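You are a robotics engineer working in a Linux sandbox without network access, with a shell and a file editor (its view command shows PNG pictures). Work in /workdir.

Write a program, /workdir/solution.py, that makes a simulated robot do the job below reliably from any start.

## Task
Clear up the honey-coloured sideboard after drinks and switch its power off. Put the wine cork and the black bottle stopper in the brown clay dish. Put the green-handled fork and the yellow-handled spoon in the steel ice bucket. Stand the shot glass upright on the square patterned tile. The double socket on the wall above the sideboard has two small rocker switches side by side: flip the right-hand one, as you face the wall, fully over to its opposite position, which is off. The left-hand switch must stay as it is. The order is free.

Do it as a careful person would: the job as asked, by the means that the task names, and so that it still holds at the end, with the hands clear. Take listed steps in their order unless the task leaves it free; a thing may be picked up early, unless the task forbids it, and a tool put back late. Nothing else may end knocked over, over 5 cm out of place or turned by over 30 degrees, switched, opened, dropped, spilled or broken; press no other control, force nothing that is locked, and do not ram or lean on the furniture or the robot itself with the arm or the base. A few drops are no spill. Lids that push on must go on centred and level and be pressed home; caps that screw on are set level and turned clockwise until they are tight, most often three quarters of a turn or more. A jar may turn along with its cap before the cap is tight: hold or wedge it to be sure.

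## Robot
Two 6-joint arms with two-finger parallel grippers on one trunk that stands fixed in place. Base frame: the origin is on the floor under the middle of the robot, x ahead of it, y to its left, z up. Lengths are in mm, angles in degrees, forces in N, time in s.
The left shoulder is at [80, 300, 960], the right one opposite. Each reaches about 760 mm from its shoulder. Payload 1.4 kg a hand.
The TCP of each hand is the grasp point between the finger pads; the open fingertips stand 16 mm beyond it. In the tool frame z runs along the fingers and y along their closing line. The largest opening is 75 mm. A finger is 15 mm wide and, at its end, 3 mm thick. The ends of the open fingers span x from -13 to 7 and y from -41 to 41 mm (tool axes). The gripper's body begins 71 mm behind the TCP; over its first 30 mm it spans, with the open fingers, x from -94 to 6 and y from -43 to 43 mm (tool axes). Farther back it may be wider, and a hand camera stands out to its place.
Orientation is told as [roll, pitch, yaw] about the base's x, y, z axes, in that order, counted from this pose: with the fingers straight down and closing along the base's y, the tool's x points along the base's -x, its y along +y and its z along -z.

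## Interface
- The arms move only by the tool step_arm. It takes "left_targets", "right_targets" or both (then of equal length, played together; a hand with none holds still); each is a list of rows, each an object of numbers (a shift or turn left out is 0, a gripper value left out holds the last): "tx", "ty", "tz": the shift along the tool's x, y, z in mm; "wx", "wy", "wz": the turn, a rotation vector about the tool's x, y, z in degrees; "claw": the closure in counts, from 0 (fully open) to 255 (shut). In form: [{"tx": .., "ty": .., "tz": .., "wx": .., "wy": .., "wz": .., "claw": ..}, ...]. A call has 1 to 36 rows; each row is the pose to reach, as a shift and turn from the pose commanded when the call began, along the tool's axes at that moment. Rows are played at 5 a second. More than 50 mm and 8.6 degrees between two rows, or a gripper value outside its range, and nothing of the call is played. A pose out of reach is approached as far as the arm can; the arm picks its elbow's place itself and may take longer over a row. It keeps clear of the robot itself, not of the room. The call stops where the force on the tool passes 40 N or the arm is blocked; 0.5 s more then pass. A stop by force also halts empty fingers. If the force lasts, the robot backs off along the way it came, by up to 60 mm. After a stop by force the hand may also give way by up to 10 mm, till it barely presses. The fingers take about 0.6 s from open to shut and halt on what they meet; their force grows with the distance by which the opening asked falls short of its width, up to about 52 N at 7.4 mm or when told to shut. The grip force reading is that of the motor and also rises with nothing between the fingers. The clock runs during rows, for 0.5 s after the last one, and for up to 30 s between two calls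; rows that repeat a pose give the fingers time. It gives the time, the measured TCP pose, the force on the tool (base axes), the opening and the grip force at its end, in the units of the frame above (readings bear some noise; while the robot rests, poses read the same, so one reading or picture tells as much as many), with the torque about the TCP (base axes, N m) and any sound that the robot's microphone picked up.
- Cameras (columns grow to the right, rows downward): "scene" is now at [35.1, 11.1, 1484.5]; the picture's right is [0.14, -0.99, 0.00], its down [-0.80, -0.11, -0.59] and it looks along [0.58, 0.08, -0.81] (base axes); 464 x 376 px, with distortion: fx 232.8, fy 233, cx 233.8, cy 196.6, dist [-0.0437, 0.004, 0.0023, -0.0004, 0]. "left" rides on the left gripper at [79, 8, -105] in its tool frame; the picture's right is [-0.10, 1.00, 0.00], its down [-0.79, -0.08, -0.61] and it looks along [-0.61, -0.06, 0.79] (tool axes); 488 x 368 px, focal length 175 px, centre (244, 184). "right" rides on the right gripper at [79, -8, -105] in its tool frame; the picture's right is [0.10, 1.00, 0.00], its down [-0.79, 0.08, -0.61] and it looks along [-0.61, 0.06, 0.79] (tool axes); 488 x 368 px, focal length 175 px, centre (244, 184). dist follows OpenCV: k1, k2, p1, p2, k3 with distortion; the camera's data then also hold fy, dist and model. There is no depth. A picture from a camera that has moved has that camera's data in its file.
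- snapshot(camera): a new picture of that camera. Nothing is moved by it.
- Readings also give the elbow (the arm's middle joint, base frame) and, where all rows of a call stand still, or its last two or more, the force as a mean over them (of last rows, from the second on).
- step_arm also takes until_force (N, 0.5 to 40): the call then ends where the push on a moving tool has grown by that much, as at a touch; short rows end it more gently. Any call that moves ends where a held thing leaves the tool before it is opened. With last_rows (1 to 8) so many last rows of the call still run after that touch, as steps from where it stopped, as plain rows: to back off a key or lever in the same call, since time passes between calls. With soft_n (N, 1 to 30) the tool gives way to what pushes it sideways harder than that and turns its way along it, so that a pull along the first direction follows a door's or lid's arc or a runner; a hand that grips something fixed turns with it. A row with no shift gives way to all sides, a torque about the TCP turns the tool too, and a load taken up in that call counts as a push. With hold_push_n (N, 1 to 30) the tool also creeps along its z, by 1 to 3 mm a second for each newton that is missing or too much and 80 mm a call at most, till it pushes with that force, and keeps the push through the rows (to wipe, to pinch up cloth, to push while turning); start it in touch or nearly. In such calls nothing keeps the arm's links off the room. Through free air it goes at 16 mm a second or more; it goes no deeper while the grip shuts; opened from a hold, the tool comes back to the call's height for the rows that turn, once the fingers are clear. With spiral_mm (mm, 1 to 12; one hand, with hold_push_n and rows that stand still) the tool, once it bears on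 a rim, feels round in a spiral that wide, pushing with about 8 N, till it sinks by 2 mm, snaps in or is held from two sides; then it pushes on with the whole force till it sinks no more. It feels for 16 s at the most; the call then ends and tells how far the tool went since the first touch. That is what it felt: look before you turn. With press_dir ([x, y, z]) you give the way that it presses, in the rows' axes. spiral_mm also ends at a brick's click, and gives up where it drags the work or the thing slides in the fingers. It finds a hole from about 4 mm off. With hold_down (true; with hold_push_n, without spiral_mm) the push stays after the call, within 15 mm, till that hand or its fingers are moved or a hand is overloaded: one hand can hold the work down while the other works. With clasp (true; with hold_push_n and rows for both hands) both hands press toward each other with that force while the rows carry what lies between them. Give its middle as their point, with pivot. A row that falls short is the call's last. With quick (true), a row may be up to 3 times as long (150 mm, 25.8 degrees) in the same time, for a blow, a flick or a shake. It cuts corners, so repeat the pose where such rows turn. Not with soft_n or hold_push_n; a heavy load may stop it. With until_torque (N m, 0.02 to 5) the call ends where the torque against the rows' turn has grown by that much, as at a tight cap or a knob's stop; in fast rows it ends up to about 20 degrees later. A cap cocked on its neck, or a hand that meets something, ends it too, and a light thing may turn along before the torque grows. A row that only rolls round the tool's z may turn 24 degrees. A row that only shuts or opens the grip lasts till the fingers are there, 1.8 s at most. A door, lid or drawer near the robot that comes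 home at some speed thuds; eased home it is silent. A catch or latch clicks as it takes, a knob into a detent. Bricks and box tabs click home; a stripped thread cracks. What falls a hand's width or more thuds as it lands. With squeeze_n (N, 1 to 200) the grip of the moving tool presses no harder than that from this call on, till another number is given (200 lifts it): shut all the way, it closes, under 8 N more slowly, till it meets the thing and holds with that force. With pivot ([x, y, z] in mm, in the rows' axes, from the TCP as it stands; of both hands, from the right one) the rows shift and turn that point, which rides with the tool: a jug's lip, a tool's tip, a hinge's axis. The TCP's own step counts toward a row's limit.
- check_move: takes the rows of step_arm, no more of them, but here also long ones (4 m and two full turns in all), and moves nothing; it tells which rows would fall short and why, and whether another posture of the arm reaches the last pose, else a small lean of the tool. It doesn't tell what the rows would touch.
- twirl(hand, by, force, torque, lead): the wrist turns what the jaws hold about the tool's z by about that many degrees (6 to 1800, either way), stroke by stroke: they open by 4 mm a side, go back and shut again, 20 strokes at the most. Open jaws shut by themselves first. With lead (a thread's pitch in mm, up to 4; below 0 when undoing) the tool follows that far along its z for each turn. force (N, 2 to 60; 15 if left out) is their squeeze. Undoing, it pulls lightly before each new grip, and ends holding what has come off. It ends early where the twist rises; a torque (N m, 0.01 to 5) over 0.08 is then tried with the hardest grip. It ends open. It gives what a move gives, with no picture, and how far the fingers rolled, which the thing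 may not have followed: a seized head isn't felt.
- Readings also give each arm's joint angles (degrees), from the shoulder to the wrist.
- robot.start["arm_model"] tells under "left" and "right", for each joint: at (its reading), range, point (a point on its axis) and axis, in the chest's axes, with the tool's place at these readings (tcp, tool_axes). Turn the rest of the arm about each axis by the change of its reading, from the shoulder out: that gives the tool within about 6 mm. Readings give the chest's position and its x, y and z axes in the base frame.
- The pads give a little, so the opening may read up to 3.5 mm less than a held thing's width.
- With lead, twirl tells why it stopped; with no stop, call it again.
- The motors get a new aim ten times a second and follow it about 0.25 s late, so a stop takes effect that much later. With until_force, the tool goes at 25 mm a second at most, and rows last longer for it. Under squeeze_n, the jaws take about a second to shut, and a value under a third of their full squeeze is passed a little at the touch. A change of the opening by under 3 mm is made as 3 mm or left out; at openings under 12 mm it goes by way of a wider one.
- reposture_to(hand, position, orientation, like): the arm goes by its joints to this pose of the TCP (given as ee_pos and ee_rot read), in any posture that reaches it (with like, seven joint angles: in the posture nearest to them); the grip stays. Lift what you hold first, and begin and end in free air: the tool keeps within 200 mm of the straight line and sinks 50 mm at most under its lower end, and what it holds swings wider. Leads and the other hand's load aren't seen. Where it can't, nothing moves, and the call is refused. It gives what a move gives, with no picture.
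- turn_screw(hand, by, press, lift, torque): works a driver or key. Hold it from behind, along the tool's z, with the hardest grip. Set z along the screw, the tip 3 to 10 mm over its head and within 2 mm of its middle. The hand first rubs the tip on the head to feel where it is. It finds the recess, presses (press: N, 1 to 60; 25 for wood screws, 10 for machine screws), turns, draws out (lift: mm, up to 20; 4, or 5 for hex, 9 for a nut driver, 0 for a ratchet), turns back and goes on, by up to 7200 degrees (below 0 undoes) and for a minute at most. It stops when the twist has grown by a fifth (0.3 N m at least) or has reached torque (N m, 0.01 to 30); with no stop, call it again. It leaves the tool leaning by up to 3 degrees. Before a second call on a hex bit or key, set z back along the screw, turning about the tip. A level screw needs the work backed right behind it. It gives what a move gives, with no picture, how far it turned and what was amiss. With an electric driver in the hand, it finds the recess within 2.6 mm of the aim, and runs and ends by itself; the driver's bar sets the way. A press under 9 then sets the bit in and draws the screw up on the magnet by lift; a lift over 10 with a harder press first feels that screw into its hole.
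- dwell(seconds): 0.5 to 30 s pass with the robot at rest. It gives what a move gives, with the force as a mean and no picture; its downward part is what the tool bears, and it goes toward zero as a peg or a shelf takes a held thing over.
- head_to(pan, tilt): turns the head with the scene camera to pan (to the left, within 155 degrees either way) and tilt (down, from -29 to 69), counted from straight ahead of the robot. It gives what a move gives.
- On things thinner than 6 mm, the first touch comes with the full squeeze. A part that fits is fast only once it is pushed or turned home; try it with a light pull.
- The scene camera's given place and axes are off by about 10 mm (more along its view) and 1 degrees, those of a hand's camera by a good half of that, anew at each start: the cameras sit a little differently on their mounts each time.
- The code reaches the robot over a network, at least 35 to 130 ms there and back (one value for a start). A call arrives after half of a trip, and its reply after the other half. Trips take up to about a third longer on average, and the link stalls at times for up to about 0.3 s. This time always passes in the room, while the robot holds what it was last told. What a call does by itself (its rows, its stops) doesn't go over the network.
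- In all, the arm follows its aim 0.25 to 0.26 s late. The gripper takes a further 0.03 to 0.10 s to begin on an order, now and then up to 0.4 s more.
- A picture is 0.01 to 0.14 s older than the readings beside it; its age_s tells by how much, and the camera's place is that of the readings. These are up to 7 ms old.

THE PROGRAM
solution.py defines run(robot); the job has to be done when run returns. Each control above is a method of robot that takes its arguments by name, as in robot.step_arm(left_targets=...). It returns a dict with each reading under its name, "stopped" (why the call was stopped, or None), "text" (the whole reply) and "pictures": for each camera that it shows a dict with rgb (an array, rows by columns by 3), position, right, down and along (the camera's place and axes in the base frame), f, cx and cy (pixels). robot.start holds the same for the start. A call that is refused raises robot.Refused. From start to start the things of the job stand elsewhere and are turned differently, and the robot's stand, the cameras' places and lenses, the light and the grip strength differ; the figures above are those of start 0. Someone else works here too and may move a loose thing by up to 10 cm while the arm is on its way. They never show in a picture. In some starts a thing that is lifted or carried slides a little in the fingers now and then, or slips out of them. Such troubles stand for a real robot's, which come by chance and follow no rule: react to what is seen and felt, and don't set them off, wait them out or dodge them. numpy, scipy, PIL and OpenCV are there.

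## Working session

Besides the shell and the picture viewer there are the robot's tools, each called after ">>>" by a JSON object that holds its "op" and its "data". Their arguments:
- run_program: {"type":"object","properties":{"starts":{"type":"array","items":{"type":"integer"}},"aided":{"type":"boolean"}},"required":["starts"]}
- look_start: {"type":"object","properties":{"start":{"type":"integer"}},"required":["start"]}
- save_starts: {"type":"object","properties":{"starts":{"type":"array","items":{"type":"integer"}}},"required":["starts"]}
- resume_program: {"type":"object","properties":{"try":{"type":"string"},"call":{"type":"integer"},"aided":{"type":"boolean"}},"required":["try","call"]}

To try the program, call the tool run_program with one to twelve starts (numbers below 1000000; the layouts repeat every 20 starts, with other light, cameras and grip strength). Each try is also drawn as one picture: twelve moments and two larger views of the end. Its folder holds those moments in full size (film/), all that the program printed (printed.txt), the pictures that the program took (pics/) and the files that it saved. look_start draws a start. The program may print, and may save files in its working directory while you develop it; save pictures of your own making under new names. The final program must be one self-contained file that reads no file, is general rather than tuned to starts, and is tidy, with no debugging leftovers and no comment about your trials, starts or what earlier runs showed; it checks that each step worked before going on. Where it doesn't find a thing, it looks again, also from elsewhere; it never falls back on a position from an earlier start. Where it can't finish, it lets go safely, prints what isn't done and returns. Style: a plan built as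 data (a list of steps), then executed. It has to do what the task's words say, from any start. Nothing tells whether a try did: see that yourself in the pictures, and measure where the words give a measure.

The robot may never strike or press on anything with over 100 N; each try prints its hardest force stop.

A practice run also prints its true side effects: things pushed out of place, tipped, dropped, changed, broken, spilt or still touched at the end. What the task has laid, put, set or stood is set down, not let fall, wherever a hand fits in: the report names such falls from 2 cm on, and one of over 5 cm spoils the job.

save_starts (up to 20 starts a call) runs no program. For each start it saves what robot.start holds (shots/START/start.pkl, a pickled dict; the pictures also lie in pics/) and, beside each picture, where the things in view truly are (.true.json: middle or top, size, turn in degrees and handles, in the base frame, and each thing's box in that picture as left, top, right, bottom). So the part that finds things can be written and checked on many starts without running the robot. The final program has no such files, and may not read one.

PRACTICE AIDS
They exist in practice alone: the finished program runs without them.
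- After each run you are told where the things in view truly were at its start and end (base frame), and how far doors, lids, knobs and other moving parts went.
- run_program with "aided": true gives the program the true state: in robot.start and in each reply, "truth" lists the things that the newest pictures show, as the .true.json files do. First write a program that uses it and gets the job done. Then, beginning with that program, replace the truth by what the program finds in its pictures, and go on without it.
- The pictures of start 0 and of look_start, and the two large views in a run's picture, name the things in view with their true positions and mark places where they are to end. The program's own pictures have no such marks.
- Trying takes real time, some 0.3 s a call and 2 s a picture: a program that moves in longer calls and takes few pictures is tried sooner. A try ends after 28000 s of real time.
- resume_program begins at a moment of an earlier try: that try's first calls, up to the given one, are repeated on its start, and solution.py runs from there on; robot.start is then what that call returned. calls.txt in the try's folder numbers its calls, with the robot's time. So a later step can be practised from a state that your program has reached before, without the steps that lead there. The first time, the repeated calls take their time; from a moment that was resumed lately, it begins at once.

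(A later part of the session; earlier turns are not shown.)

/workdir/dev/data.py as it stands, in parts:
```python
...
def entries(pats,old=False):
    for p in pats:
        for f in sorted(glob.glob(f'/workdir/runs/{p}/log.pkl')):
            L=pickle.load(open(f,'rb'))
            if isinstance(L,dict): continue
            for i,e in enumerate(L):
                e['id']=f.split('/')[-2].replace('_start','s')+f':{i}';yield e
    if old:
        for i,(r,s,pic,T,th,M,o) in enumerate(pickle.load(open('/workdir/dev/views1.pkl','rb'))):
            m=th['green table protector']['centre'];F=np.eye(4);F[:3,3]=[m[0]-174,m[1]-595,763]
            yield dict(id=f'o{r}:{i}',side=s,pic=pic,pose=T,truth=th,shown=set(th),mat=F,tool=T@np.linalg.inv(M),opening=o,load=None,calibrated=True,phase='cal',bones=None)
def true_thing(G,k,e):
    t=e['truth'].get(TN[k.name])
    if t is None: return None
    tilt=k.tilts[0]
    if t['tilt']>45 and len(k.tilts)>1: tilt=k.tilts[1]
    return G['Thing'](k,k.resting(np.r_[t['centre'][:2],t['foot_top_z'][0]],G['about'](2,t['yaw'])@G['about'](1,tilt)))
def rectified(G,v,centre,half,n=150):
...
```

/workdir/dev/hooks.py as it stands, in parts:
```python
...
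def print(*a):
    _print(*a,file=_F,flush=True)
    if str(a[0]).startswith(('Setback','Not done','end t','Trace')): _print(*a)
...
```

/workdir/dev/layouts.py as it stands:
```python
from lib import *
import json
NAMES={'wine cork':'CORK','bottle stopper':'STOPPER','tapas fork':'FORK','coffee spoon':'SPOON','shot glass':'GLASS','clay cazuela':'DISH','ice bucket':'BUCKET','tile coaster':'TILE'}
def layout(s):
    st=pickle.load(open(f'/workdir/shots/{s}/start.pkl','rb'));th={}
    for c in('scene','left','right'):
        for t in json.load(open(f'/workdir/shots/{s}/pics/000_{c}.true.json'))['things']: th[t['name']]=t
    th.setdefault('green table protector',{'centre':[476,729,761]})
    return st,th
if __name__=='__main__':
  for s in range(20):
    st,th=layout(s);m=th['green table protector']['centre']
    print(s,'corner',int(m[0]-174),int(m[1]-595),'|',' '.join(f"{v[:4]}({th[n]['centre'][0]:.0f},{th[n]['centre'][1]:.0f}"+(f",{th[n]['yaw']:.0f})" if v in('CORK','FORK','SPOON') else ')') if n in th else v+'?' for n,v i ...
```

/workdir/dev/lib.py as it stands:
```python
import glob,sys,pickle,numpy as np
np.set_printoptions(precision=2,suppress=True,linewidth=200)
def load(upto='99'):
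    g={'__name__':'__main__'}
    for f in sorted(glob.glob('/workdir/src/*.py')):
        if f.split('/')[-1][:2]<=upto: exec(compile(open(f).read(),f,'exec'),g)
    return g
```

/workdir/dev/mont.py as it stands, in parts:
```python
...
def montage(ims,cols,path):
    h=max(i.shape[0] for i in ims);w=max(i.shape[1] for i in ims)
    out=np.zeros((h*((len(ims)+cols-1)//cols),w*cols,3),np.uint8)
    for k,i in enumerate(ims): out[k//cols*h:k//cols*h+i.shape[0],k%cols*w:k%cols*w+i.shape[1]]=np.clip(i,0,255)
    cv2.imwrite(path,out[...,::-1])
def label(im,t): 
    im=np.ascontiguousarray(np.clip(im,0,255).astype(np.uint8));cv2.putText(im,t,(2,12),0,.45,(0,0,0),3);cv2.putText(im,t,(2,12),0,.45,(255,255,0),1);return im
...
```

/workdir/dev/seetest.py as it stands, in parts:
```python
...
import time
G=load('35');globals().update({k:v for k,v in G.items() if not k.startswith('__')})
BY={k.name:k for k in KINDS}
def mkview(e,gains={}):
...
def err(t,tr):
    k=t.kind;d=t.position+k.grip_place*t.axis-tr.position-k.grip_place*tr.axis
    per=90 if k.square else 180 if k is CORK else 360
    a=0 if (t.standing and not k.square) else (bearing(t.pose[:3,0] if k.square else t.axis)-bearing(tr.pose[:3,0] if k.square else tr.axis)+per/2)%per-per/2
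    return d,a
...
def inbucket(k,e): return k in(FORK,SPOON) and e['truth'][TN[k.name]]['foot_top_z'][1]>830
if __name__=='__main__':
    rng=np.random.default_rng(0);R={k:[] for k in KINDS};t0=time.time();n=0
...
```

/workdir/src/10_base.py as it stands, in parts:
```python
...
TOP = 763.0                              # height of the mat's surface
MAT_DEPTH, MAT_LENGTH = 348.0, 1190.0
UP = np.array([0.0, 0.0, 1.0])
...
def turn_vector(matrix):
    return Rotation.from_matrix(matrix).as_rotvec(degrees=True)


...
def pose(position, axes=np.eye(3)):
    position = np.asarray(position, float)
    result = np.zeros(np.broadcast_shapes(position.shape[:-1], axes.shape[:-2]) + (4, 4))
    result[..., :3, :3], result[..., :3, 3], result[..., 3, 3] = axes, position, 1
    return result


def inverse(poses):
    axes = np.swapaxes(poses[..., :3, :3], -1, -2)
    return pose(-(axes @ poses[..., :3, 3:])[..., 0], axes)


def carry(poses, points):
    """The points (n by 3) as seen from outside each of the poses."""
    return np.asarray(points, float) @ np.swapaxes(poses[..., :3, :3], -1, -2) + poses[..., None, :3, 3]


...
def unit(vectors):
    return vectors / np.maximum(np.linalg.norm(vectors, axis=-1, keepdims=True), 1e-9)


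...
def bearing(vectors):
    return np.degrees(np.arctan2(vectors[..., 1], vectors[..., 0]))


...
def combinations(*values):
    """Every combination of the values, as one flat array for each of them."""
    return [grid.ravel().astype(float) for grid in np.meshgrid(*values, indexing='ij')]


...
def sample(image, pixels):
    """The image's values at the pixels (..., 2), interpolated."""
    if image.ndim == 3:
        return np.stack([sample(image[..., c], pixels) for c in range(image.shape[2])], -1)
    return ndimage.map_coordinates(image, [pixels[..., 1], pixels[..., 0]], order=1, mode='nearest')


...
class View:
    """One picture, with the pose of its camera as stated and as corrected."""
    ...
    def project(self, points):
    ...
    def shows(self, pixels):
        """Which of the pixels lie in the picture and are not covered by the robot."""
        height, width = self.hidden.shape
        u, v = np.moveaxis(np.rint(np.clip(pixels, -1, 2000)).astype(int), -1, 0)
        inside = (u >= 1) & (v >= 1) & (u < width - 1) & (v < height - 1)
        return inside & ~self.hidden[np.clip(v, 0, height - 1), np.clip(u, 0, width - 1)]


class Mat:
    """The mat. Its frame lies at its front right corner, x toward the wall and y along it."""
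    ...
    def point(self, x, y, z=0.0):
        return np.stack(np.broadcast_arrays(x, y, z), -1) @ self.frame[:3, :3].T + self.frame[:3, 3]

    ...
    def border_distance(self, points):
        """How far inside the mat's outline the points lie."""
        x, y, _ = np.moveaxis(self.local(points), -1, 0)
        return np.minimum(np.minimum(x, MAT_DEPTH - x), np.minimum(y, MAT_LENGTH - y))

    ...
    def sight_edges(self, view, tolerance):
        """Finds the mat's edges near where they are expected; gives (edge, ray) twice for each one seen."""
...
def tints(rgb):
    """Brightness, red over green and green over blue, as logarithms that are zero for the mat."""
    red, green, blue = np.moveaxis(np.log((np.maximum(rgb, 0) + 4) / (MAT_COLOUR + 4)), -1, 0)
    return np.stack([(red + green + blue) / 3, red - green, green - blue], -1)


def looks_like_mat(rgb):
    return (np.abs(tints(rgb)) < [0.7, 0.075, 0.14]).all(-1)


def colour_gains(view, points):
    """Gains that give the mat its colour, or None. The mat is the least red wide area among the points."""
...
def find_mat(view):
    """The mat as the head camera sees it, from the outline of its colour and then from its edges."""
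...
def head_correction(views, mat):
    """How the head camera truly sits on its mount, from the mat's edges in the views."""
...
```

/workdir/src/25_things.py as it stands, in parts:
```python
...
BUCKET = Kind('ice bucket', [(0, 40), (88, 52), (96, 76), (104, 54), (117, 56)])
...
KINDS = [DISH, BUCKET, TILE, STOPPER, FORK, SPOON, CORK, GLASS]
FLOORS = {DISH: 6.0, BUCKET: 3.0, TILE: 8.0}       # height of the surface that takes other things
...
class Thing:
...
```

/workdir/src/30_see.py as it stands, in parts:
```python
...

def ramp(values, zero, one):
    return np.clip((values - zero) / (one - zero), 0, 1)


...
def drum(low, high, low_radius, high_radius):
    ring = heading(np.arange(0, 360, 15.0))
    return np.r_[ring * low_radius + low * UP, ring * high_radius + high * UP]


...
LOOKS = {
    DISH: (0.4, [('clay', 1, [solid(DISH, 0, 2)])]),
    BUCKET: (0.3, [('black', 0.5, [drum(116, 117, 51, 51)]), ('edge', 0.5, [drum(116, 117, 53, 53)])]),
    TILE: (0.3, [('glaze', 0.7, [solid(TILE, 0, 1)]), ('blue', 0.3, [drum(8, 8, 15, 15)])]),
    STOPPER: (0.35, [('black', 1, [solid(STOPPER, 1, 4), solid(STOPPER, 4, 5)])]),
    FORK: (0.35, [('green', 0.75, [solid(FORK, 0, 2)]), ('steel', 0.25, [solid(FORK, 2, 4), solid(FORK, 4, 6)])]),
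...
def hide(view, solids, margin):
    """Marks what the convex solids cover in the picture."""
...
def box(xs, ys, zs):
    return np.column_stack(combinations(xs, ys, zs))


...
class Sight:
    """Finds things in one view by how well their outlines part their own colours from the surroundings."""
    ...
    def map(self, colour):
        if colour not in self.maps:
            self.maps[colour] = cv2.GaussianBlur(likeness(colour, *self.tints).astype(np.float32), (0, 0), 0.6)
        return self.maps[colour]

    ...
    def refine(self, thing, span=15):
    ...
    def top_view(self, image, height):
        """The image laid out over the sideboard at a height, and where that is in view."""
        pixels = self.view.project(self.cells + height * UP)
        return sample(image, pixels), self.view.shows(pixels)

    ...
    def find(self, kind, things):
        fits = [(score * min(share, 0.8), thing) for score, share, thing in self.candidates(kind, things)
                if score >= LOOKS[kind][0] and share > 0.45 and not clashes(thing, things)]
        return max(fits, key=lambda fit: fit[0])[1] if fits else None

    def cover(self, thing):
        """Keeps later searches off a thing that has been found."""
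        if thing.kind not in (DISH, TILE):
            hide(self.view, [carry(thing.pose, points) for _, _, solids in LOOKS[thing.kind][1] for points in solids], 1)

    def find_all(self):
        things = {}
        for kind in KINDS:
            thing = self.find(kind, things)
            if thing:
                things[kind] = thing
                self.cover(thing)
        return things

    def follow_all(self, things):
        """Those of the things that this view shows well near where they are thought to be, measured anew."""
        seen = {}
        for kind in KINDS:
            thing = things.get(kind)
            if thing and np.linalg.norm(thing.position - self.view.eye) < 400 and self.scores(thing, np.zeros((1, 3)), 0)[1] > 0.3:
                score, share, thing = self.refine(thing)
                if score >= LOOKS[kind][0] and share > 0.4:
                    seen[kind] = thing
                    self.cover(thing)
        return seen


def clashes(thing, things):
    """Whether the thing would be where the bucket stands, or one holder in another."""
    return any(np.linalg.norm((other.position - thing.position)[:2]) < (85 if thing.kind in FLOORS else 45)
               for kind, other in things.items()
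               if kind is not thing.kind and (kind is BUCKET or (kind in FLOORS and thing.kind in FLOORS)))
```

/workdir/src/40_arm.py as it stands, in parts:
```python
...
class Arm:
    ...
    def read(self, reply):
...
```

View /workdir/view/m.png

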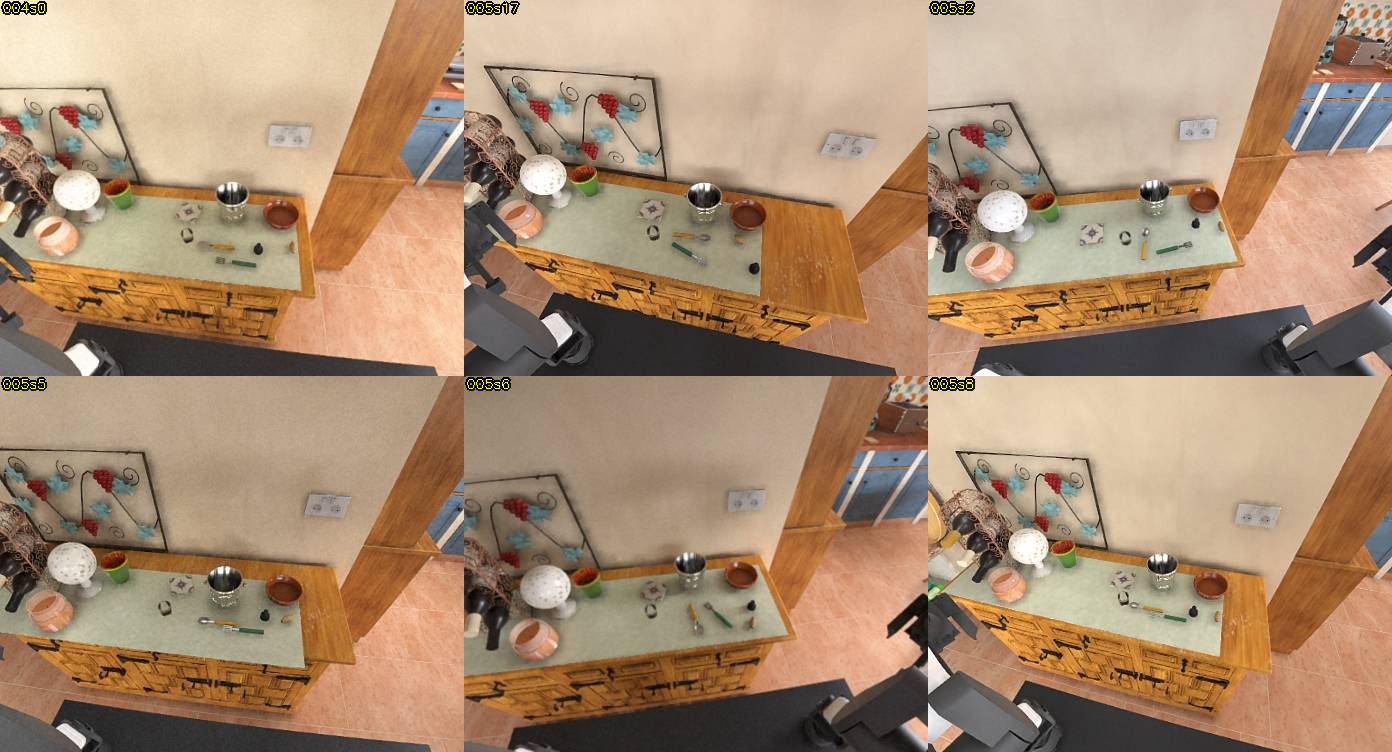

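```bash
cd /workdir/dev && cat > bk.py <<'E'
from seetest import *
ims=[];rng=np.random.default_rng(1)
for e in entries(['004*','005*'],True):
    if not e['calibrated'] and e['side']!='scene': continue
    if e['phase']=='switch': continue
    tr=true_thing(G,BUCKET,e)
    if tr is None or 'ice bucket' not in e['shown']: continue
    v,mat=mkview(e)
    c=tr.position+95*UP;px=v.project(c)
    if not v.shows(px[None])[0] or (c-v.eye)@v.pose[:3,2]<50: continue
    im,proj,el=rectified(G,v,c,85,130)
    for p in proj(carry(tr.pose,drum(117,117,55,55))): cv2.circle(im,tuple(np.rint(p).astype(int).tolist()),0,(255,0,255),-1)
    ims.append((el,label(im,f"{el:.0f} {np.linalg.norm(c-v.eye):.0f}"+('H' if e['side']=='scene' else ''))))
ims.sort(key=lambda x:x[0]);print(len(ims))
montage([ims[i][1] for i in np.linspace(0,len(ims)-1,50).astype(int)],10,'/workdir/view/m.png')
E
python3 bk.py
```

```text
213
```

View /workdir/view/m.png

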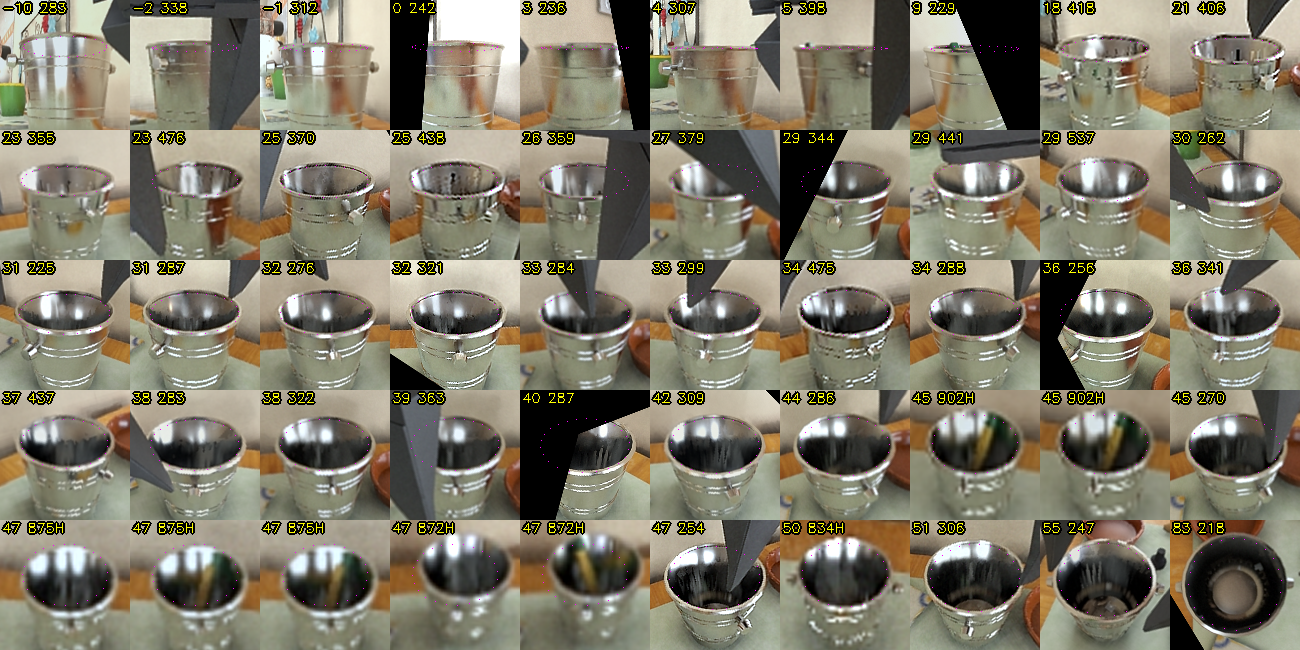

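```bash
cd /workdir/dev && cat > headtest.py <<'E'
from seetest import *
import json
def picfile(p):
    j=json.load(open(p+'.json'));j['rgb']=cv2.imread(p+'.png')[...,::-1].copy();return j
def balanced(pic,pts):
    v=View(pic);g=colour_gains(v,pts)
    if g is not None: v.rgb=v.rgb*g.astype(np.float32)
    return v,g
WIDE=box(np.arange(350,750,10),np.arange(-300,700,10),[TOP])
def sets(pats):
    "per run: first pictures and the later parked head views"
    R={}
    for e in entries(pats):
        if e['side']=='scene' and e['tool'] is None: R.setdefault(e['id'].split(':')[0],[]).append(e)
    for r,l in R.items():
        d='/workdir/runs/'+r.replace('s','_start',1);f=sorted(glob.glob(d+'/pics/*_scene.png'))
        yield r,[picfile(x[:-4]) for x in f[1:3]],l
def ready(first):
    views=[balanced(p,WIDE)[0] for p in first];mat=find_mat(views[0])
    return mat,head_correction(views,mat)
if __name__=='__main__':
  ims=[]
  for r,first,l in sets(sys.argv[1:]):
    mat,C=ready(first);m=l[0]['truth']['green table protector']['centre'];T=Mat([m[0]-174,m[1]-595],0)
    print(r,'mat',(mat.frame-T.frame)[:2,3],bearing(mat.inward).round(1),'corr',C[:3,3],turn_vector(C[:3,:3]))
    W=mat.frame@inverse(T.frame)
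    for e in l[1:] or l:
        v,g=balanced(e['pic'],mat.point(*combinations(np.arange(20,340,10),np.arange(20,700,10))));v.pose=v.stated@C
        t0=time.time();S=Sight(v,mat);found=S.find_all();out=[]
        for k in KINDS:
            tr=true_thing(G,k,e)
            if tr and inbucket(k,e): out.append(k.name[-4:]+(' FALSE' if k in found else ' in'));continue
            if k not in found: out.append(k.name[-4:]+' MISS');continue
            if tr is None: out.append(k.name[-4:]+' ?');continue
            d,a=err(found[k],Thing(k,W@tr.pose));out.append(f'{k.name[-4:]} {d[0]:.0f},{d[1]:.0f}'+(f' {a:.0f}d' if abs(a)>5 else '')+(' TILT' if found[k].standing!=tr.standing else ''))
        print('  ',e['id'].split(':')[1],' | '.join(out),f'{time.time()-t0:.1f}s')
E
python3 headtest.py '004*' '005*'
```

```text
004s0 mat [-10.08  -6.8 ] 0.4 corr [ 8.89  4.29 -8.62] [ 0.35 -0.71  0.17]
   1 dish 3,-1 | cket 0,1 | tile 0,-1 | pper -1,0 | fork 1,-1 | poon 0,2 | cork -189,985 66d | lass -40,660 11d TILT 1.6s
   18 dish 2,-1 | cket 1,-0 | tile 1,-1 | pper -1,0 | fork 1,-1 | poon 0,1 | cork -189,985 65d | lass -41,659 10d TILT 1.6s
   23 dish 3,-1 | cket 2,-0 | tile 1,-1 | pper -1,0 | fork in | poon 0,1 | cork 57,1158 12d | lass 3,1 1.4s
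   28 dish 2,-1 | cket 3,-2 | tile 1,-1 | pper -0,0 | fork FALSE | poon FALSE | cork 195,561 -83d | lass 4,1 1.5s
   31 dish 2,-1 | cket 2,-0 | tile 0,-1 | pper -0,0 | fork in | poon FALSE | cork 60,1159 9d | lass 4,1 1.4s
   34 dish 2,-1 | cket 3,-2 | tile 0,-0 | pper 0,1 | fork FALSE | poon FALSE | cork 248,624 80d | lass 4,1 1.5s
   37 dish 2,-1 | cket 3,-2 | tile 1,0 | pper -0,1 | fork in | poon FALSE | cork 252,151 -83d | lass -40,661 9d TILT 1.4s
   42 dish 1,-0 | cket 3,-2 | tile 0,-0 | pper -0,1 | fork in | poon FALSE | cork 6,-0 7d | lass 4,1 1.5s
   47 dish 2,0 | cket 3,-2 | tile 3,0 | pper -0,1 | fork in | poon FALSE | cork 6,-1 | lass -172,627 9d TILT 1.4s
   59 dish 2,1 | cket 3,-2 | tile 3,1 | pper -0,1 | fork in | poon FALSE | cork 5,-1 | lass -172,627 9d TILT 1.4s
   64 dish 1,0 | cket 2,-0 | tile 3,0 | pper 1,-3 | fork in | poon FALSE | cork 6,-0 10d | lass -172,627 9d TILT 1.4s
005s17 mat [1.21 7.22] -0.9 corr [-10.16  -0.69   4.73] [-0.06  0.78 -0.22]
   1 dish 1,-0 | cket -4,-2 | tile 0,-2 | pper -1,2 | fork 1,1 | poon 0,-4 | cork 1,0 | lass 299,484 -29d TILT 1.6sTraceback (most recent call last):
  File "/workdir/dev/headtest.py", line 24, in <module>
    mat,C=ready(first);m=l[0]['truth']['green table protector']['centre'];T=Mat([m[0]-174,m[1]-595],0)
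          ~~~~~^^^^^^^
  File "/workdir/dev/headtest.py", line 20, in ready
    return mat,head_correction(views,mat)
               ~~~~~~~~~~~~~~~^^^^^^^^^^^
  File "/workdir/src/10_base.py", line 299, in head_correction
    sightings = [(view.stated, edge, ray) for view in views for edge, ray in mat.sight_edges(view, 3)]
                                                                             ^^^^^^^^^^^^^^^
AttributeError: 'NoneType' object has no attribute 'sight_edges'
```

```bash
cd /workdir/dev && cat > t1.py <<'E'
from headtest import *
from layouts import layout
o=[]
for s in range(20):
    st,th=layout(s);m=th['green table protector']['centre'];c=np.array([m[0]-174,m[1]-595])
    f=lambda n:(np.array(th[n]['centre'][:2])-c).astype(int).tolist() if n in th else '?'
    o.append(f"{s}:{c.astype(int).tolist()} sw{f('fourth socket switch')} t{f('tile coaster')} g{f('shot glass')}".replace(', ',','))
print('; '.join(o))
ims=[]
for r,first,l in sets(['004*','005*']):
    v,g=balanced(first[0],WIDE);m=l[0]['truth']['green table protector']['centre'];T=Mat([m[0]-174,m[1]-595],0)
    print(r,g,[e for e,_ in T.sight_edges(v,4)][::2])
    S=Sight(v,T);top,sh=S.top_view(v.rgb,0);t=S.top_view(np.moveaxis(S.tints,0,-1),0)[0]
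    non=~(np.abs(t)<[0.3,.075,.14]).all(-1)
    f=lambda x:cv2.resize(x[::-1,::-1].astype(np.float32),None,fx=1.3,fy=1.3)
    ims+=[label(f(top*sh[...,None]),r),f(np.dstack([non*255*sh,~looks_like_mat(top)*255*sh,sh*60]))]
montage(ims,4,'/workdir/view/m.png')
E
python3 t1.py
```

```text
0:[352,-162] sw[427,47] t[274,431] g[139,397]; 1:[352,-140] sw[427,-75] t[248,430] g[128,380]; 2:[352,-334] sw? t[180,537] g[124,401]; 3:[352,-178] sw? t[264,415] g[149,401]; 4:[302,-232] sw[427,-33] t[279,395] g[89,461]; 5:[352,-190] sw[477,-75] t[280,461] g[142,479]; 6:[352,-376] sw? t[260,471] g[141,478]; 7:[302,134] sw[427,-99] t[243,432] g[57,378]; 8:[402,-90] sw? t[248,430] g[128,380]; 9:[352,-240] sw? t[248,430] g[128,380]; 10:[402,-110] sw? t[248,430] g[128,380]; 11:[352,-241] sw[427,26] t[182,502] g[69,498]; 12:[302,-240] sw[427,-25] t[152,483] g[262,405]; 13:[302,-188] sw[427,23] t[269,437] g[106,414]; 14:[352,-240] sw? t[248,430] g[128,380]; 15:[302,-344] sw? t[163,478] g[197,361]; 16:[352,-296] sw[427,-19] t[160,503] g[118,406]; 17:[302,-135] sw[427,-230] t[248,430] g[128,380]; 18:[302,-223] sw[427,108] t[211,456] g[104,528]; 19:[367,-190] sw? t[231,418] g[135,440]
004s0 [0.92 1.01 1.11] [0, 1, 2]
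005s17 [1.04 1.14 1.22] [0, 1, 2]
005s2 [0.94 0.97 0.96] [0, 1, 2]
005s5 [1.03 1.09 1.15] [0, 1, 2]
005s6 [1.11 1.21 1.3 ] [0, 1, 2]
005s8 [0.86 0.91 0.94] [0, 1, 2]
```

View /workdir/view/m.png

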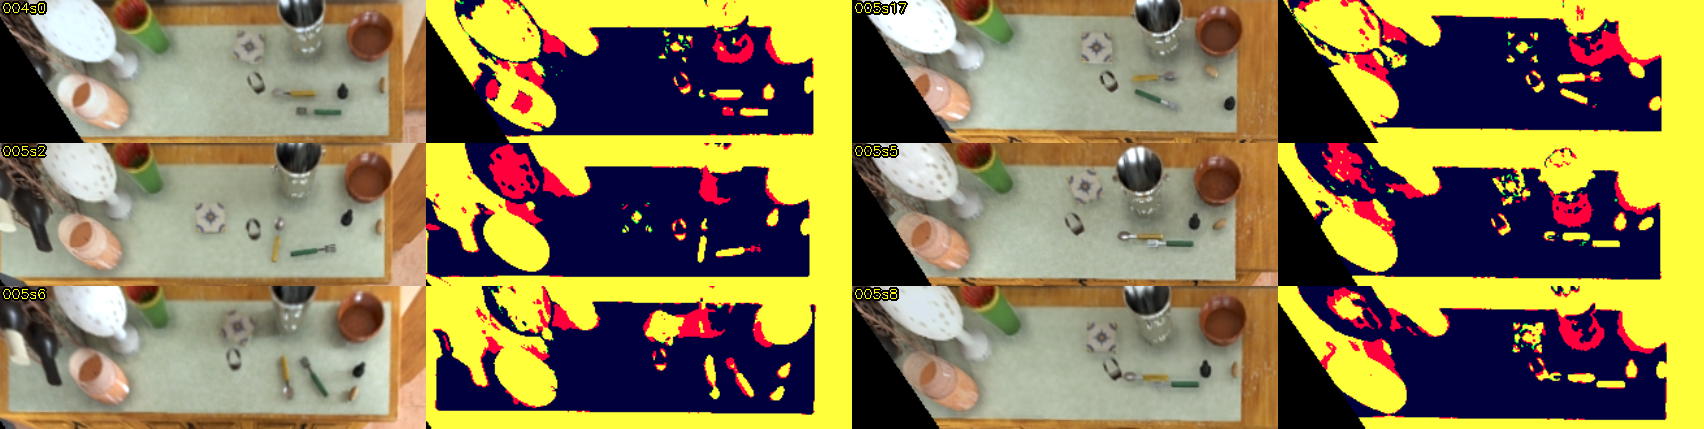

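```bash
cd /workdir/dev && cat > t2.py <<'E'
from seetest import *
ims=[]
for e in entries(['004*','005*']):
    if e['phase']!='switch' or e['side']=='scene': continue
    v,mat=mkview(e);s=e['socket']
    y,z=np.meshgrid(np.arange(80,-80,-.4),np.arange(22,-82,-.4))
    px=v.project(s+np.dstack([0*y,y,z]));im=cv2.remap(v.rgb,px[...,0].astype(np.float32),px[...,1].astype(np.float32),cv2.INTER_CUBIC)
    ims.append(label(im*1.1,e['id']+str((v.eye-s).round())))
    t=[x for n,x in e['truth'].items() if 'switch' in n]
print(t)
montage(ims,3,'/workdir/view/m.png')
E
python3 t2.py
```

```text
[{'name': 'third socket switch', 'centre': [829.0, -135.0, 1067.0], 'handles': [[826.0, -135.0, 1060.0]], 'moves': 'turns', 'axis': [0.0, -1.0, 0.0], 'pivot': [830.0, -135.0, 1067.0], 'now': -7.0, 'shut_open': [-7.0, 7.0]}, {'name': 'fourth socket switch', 'centre': [829.0, -165.0, 1067.0], 'handles': [[826.0, -165.0, 1060.0]], 'moves': 'turns', 'axis': [0.0, -1.0, 0.0], 'pivot': [830.0, -165.0, 1067.0], 'now': -7.0, 'shut_open': [-7.0, 7.0]}]
```

View /workdir/view/m.png

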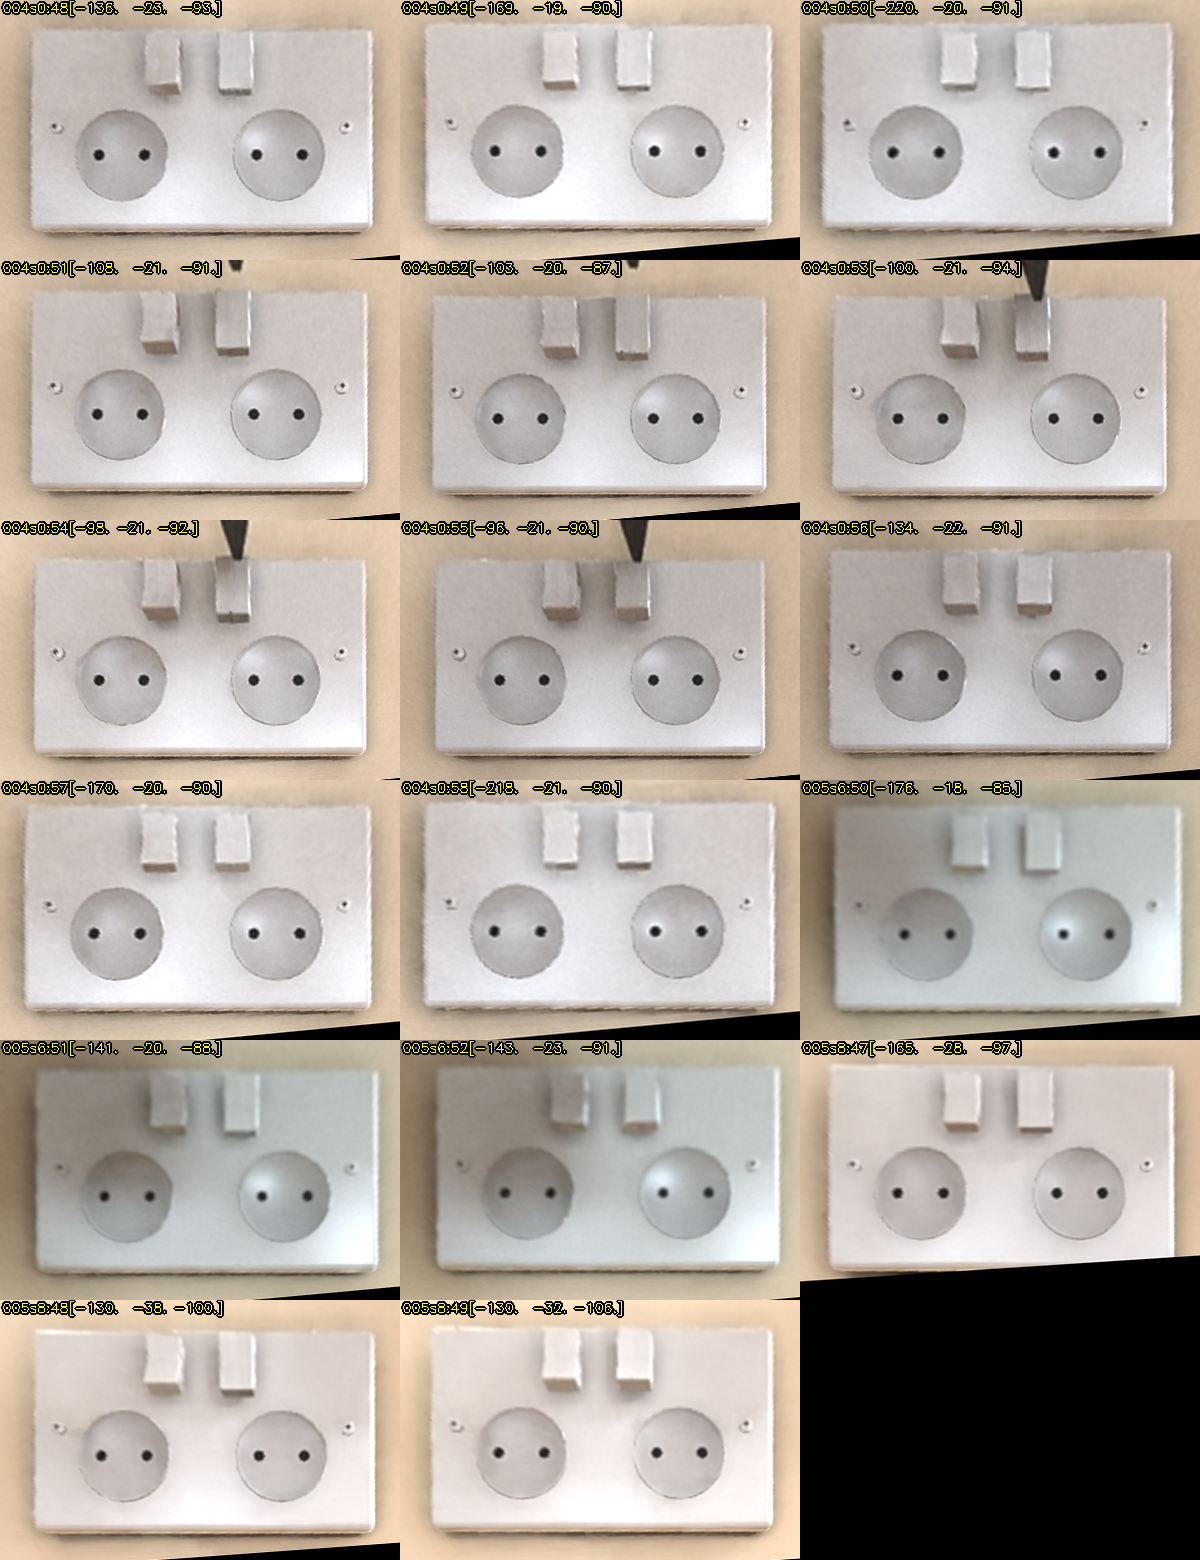

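```bash
cd /workdir && cat > src/35_socket.py <<'E'


# ---------------------------------------------------------------- finding the socket

# Parts of the socket in the mat's axes, counted from the point midway between the pivots of its rockers.
PLATE_MIDDLE, PLATE_SIZE = np.array([4.5, 0, -31]), np.array([141, 84])
PIN_HOLES = np.array([(4.5, y, -37.3) for y in (-42.4, -23.4, 23.4, 42.4)])
RIGHT_ROCKER = np.array([-3.0, -15, 0])


def find_socket(view, mat):
    """Roughly where the socket is, or None: the patch of its size on the wall that is bluer than all round it."""
    step, band = 3.0, 3
    blueness = -tints(cv2.GaussianBlur(view.rgb, (0, 0), 0.6))[..., 1:].sum(-1).astype(np.float32)
    width, height = np.rint(PLATE_SIZE / step / 2 - 0.5).astype(int) * 2 + 1
    sides = np.zeros((2, height + 2 * band, width + 2 * band), np.float32)
    sides[0, :2 * band, band:-band] = np.repeat([-1, 1], band)[:, None] / band / width
    sides[1, band:-band, :2 * band] = np.repeat([-1, 1], band) / band / height
    fits = []
    for wall in MAT_DEPTH + np.arange(20, 200, 10):
        cells = mat.point(wall, *np.meshgrid(np.arange(-500, MAT_LENGTH, step), np.arange(120, 520, step)))
        pixels = view.project(cells)
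        flat = sample(blueness, pixels)
        steps = np.array([cv2.filter2D(flat, -1, side) for side in (*sides, *sides[:, ::-1, ::-1].copy())])
        plain = ndimage.minimum_filter(view.shows(pixels) & (flat < 0.55), sides.shape[1:])
        scores = (steps.min(0) + steps.mean(0)) / 2 * plain * (steps.min(0) > 0.06)
        fits.append((scores.max(), cells.reshape(-1, 3)[scores.argmax()]))
    score, middle = max(fits, key=lambda fit: fit[0])
    return middle - mat.frame[:3, :3] @ PLATE_MIDDLE if score > 0 else None


def find_pin_holes(view, mat, near):
    """Exactly where the socket is, or None, from its four pin holes in a close view."""
    shade = tints(view.rgb)[..., 0].astype(np.float32)
    dark = cv2.GaussianBlur(shade, (0, 0), 4) - cv2.GaussianBlur(shade, (0, 0), 1)
    holes = PIN_HOLES @ mat.frame[:3, :3].T
    trials = near + box(np.arange(-60, 61, 3), *[np.arange(-45, 46, 1.5)] * 2)
    scores = sample(dark * ~view.hidden, view.project(trials[:, None] + holes)).min(1)
    if scores.max() < 0.1:
        return None
    guess = trials[scores.argmax()]
    pixels = view.project(guess + holes)
    for _ in range(3):
        windows = pixels[:, None] + box(*[np.arange(-3, 3.1, 0.5)] * 2, [0])[:, :2]
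        weights = np.maximum(sample(dark, windows), 0)[..., None] ** 2
        pixels = (windows * weights).sum(1) / weights.sum(1)
    fit = least_squares(lambda socket: (view.project(socket + holes) - pixels).ravel(), guess)
    return fit.x if np.abs(fit.fun).max() < 1.5 else None


def rocker_edge(view, mat, socket, y=-15):
    """How far the lower edge of the right-hand rocker stands out, seen from below: there its shaded side begins."""
    depths = np.arange(-12, 4, 0.1)
    points = box(depths, y + np.arange(-4, 5), [-11]) @ mat.frame[:3, :3].T + socket
    profile = np.log(sample(view.rgb[..., 2], view.project(points)).reshape(len(depths), -1).mean(1))
    return -depths[ndimage.gaussian_filter1d(profile, 6, order=1).argmin()]
E
python3 - <<'E'
import re
p='/workdir/src/30_see.py';s=open(p).read()
a=s.index('    def cover(self, thing):');b=s.index('def clashes')
s=s[:a]+'''    def cover(self, thing):
        """Keeps later searches off a thing that has been found."""
        if thing.kind is BUCKET:
            hide(self.view, [carry(thing.pose, drum(0, 117, 40, 57))], 1)
        elif thing.kind not in FLOORS:
            hide(self.view, [carry(thing.pose, points) for _, _, solids in LOOKS[thing.kind][1] for points in solids], 1)

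    def find_clutter(self, things):
        """Upright prisms round the large objects on the mat that are not among the things."""
        pixels = self.view.project(self.cells)
        shade, red, yellow = (sample(tint, pixels) for tint in self.tints)
        counted = self.view.shows(pixels) & (self.mat.border_distance(self.cells) > 4)
        for thing in things.values():
            hull = cv2.convexHull(self.view.project(carry(thing.pose, thing.kind.corners)).astype(np.int32))
            counted &= sample(cv2.fillConvexPoly(np.zeros(self.view.hidden.shape), hull, 1), pixels) == 0
        foreign = counted & ((shade > 0.25) | (shade < -0.7) | (np.abs(red) > 0.075) | (np.abs(yellow) > 0.14))
        area, filled = (ndimage.uniform_filter(mask.astype(float), 19) for mask in (counted, foreign))
        large = foreign & ndimage.maximum_filter((area > 0.65) & (filled > 0.8 * area), 23)
        labels, count = ndimage.label(ndimage.maximum_filter(large, 21))
        spots = [self.cells[large & (labels == label + 1)] for label in range(count)]
        bases = [points[cv2.convexHull(points[:, :2].astype(np.float32), returnPoints=False)[:, 0]] for points in spots]
        return [np.r_[base, base + CLUTTER_HEIGHT * UP] for base in bases]

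    def find_all(self, kinds, things):
        """Those of the kinds that this view shows, wherever they are."""
        found = {}
        for kind in KINDS:
            thing = self.find(kind, things | found) if kind in kinds else things.get(kind)
            if thing:
                found[kind] = thing
                self.cover(thing)
        return found

    def follow_all(self, things):
        """Those of the things that this view shows well near where they are thought to be, measured anew."""
        seen = {}
        for thing in filter(None, map(things.get, KINDS)):
            way = self.view.eye - carry(thing.pose, LOOKS[thing.kind][1][0][2][0]).mean(0)
            if np.linalg.norm(way) < 400 and unit(way)[2] > 0.45 and self.scores(thing, np.zeros((1, 3)), 0)[1] > 0.3:
                score, share, better = self.refine(thing)
                if score >= LOOKS[thing.kind][0] and share > 0.4:
                    seen[thing.kind] = thing = better
            self.cover(thing)
        return seen


'''+s[b:]
s=s.replace('''def ramp(''','''CLUTTER_HEIGHT = 260.0


def ramp(''',1)
open(p,'w').write(s)
E
cd dev && sed -i "s/load('35')/load('39')/" seetest.py && cat > t2.py <<'E'
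from headtest import *
for e in entries(['004*','005*']):
    if e['phase']!='switch' or e['side']=='scene': continue
    v,mat=mkview(e);t0=time.time();s=find_pin_holes(v,mat,e['socket']+[20,-10,15])
    print(e['id'],(s-e['socket']).round(1),'R %.1f L %.1f'%(rocker_edge(v,mat,s),rocker_edge(v,mat,s,15)),e['truth']['fourth socket switch']['now'],(v.eye-s).round()[[0,2]],round(time.time()-t0,1))
for r,first,l in sets(['004*','005*']):
    m=l[0]['truth']['green table protector']['centre'];T=Mat([m[0]-174,m[1]-595],0);views=[balanced(p,WIDE)[0] for p in first]
    C=head_correction(views,T);o=[]
    for e in l[:4]:
        v,g=balanced(e['pic'],WIDE);v.pose=v.stated@C;t0=time.time();s=find_socket(v,T);o.append((s-e['truth']['fourth socket switch']['centre']-[0,15,0]).round() if s is not None and 'fourth socket switch' in e['truth'] else s)
    print(r,*o,round(time.time()-t0,1))
E
python3 t2.py
```

```text
004s0:48 [ 1.4  0.9 -0.2] R -2.5 L 0.8 7.0 [-137.  -92.] 0.1
004s0:49 [0.9 1.7 0.6] R -2.8 L 0.9 7.0 [-170.  -90.] 0.1
004s0:50 [ 0.6  2.1 -0.4] R -2.9 L 0.1 7.0 [-220.  -91.] 0.1
004s0:51 [1.1 2.1 0.4] R -2.3 L 1.2 7.0 [-109.  -91.] 0.1
004s0:52 [ 1.7  2.2 -1.2] R -2.4 L 1.1 7.0 [-105.  -86.] 0.1
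004s0:53 [ 1.3  2.2 -1. ] R -2.2 L 1.5 7.0 [-101.  -93.] 0.1
004s0:54 [ 1.8  2.1 -1.4] R -1.9 L 1.3 6.2 [-100.  -91.] 0.1
004s0:55 [ 2.4  2.2 -1.1] R 1.5 L 1.3 -7.0 [-98. -89.] 0.1
004s0:56 [ 1.   1.4 -0.6] R 1.2 L 1.2 -7.0 [-135.  -90.] 0.1
004s0:57 [ 0.6  2.  -0.5] R 1.1 L 0.7 -7.0 [-170.  -90.] 0.1
004s0:58 [0.5 1.5 0.1] R 0.3 L 0.1 -7.0 [-219.  -90.] 0.1
005s6:50 [ 1.5 -2.1 -0.7] R -2.6 L 0.4 7.0 [-178.  -84.] 0.1
005s6:51 [ 1.7 -1.5 -1. ] R -2.6 L 1.0 7.0 [-143.  -87.] 0.1
005s6:52 [ 1.4 -1.7  0.5] R 0.8 L 0.7 -7.0 [-144.  -92.] 0.1
005s8:47 [1.2 1.1 0.2] R -2.6 L 0.4 7.0 [-167.  -97.] 0.1
005s8:48 [ 1.3  0.7 -0.2] R -2.4 L 1.6 7.0 [-131. -100.] 0.1
005s8:49 [0.9 1.3 1.1] R 1.4 L 1.4 -7.0 [-131. -107.] 0.1
004s0 [-14.   2.  18.] [-4.  2.  9.] [-4.  2. 12.] [-14.   2.  18.] 0.4
005s17 [  96. 1404. -153.] [  96. 1404. -153.] 0.4
005s2 [ 845.5 -768.  1295. ] 0.4
005s5 [-4.  1. 12.] [-4.  1. 12.] 0.4
005s6 [  66. -522.  228.] [  66. -522.  228.] [  66. -522.  228.] [  66. -522.  228.] 0.4
005s8 [-14.   4.  18.] [-14.   4.  18.] [-14.   4.  18.] [-14.   4.  18.] 0.4
```

```bash
cd /workdir && python3 - <<'E'
p='/workdir/src/35_socket.py';s=open(p).read()
a=s.index('def find_socket(');b=s.index('def find_pin_holes')
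s=s[:a]+'''def find_socket(view, mat):
    """Roughly where the socket is, or None: the patch of its size on the wall that is bluer than all round it."""
    step = 3.0
    blueness = -tints(view.rgb)[..., 1:].sum(-1).astype(np.float32)
    plate = cv2.GaussianBlur(np.pad(np.ones(np.rint(PLATE_SIZE[::-1] / step).astype(int), np.float32), 7), (0, 0), 1.5)
    fits = []
    for wall in MAT_DEPTH + np.arange(20, 200, 10):
        cells = mat.point(wall, *np.meshgrid(np.arange(-500, MAT_LENGTH, step), np.arange(120, 520, step)))
        pixels = view.project(cells)
        flat = cv2.GaussianBlur(sample(blueness, pixels) - 2 * ~view.shows(pixels), (0, 0), 1).astype(np.float32)
        _, score, _, (u, v) = cv2.minMaxLoc(cv2.matchTemplate(flat, plate, cv2.TM_CCOEFF_NORMED))
        fits.append((score, cells[v:v + plate.shape[0], u:u + plate.shape[1]].mean((0, 1))))
    score, middle = max(fits, key=lambda fit: fit[0])
    return middle - mat.frame[:3, :3] @ PLATE_MIDDLE if score > 0.8 else None


'''+s[b:]
s=s.replace("PLATE_MIDDLE, PLATE_SIZE = np.array([4.5, 0, -31]), np.array([141, 84])","PLATE_MIDDLE, PLATE_SIZE = np.array([8, 0, -28]), np.array([144, 93])")
s=s.replace("RIGHT_ROCKER = np.array([-3.0, -15, 0])","RIGHT_ROCKER = np.array([-4.0, -15, 0])")
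a=s.index('def rocker_edge')
s=s[:a]+'''def raised_half(view, mat, socket):
    """1 if the upper half of the right-hand rocker stands out, else -1; told from below by its shaded underside."""
    depths = np.arange(-8, 7, 0.1)
    points = box(depths, RIGHT_ROCKER[1] + np.arange(-4, 5), [-11]) @ mat.frame[:3, :3].T + socket
    profile = np.log(sample(view.rgb[..., 2], view.project(points)).reshape(len(depths), -1).mean(1) + 4)
    return 1 if depths[ndimage.gaussian_filter1d(profile, 6, order=1).argmin()] > 0.9 else -1
'''
open(p,'w').write(s)
E
cd dev && cat > t2.py <<'E'
from headtest import *
src=open('../src/35_socket.py').read().replace("if score > 0.8 else None","if not print(round(score,2),end=' ') else 0");exec(src,G);find_socket=G['find_socket']
for r,first,l in sets(['004*','005*']):
    m=l[0]['truth']['green table protector']['centre'];T=Mat([m[0]-174,m[1]-595],0);views=[balanced(p,WIDE)[0] for p in first]
    C=head_correction(views,T);o=[]
    for e in l[:3]:
        v,g=balanced(e['pic'],WIDE);v.pose=v.stated@C;t0=time.time();s=find_socket(v,T);o.append((s-e['truth']['fourth socket switch']['centre']-[0,15,0]).round() if s is not None and 'fourth socket switch' in e['truth'] else s)
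    px=v.project(s).astype(int);v.hidden[px[1]-30:px[1]+30,px[0]-30:px[0]+30]=1;find_socket(v,T)
    print(r,*o,round(time.time()-t0,1))
    if r=='005s2':
        v=views[0];G['least_squares']=lambda *a,**k:(print('ls',a[1]),least_squares(*a,**k))[1];se=Mat.sight_edges
        Mat.sight_edges=lambda s,v,t:(print(s.frame[:2,3],bearing(s.inward),len(se(s,v,t))),se(s,v,t))[1];print(find_mat(v),T.frame[:2,3]);Mat.sight_edges=se;G['least_squares']=least_squares
E
python3 t2.py
```

```text
0.98 0.98 0.98 0.97 004s0 [3. 0. 0.] [3. 0. 0.] [3. 0. 0.] 0.3
0.98 0.98 0.64 005s17 [ 3. -2.  3.] [ 3. -2.  3.] 0.3
0.98 0.98 005s2 [ 782.  -250.5 1070. ] 0.3
[ 244.   -280.88] -9.5 2
None [ 352. -334.]
0.98 0.98 0.96 005s5 [ 3. -0.  3.] [13. -6. -3.] 0.3
0.96 0.97 0.97 0.97 005s6 [ 3. -4.  0.] [ 3. -4.  0.] [ 3. -4.  0.] 0.3
0.98 0.98 0.98 0.96 005s8 [ 3. -0.  3.] [ 3. -0.  3.] [ 3. -0.  3.] 0.3
```

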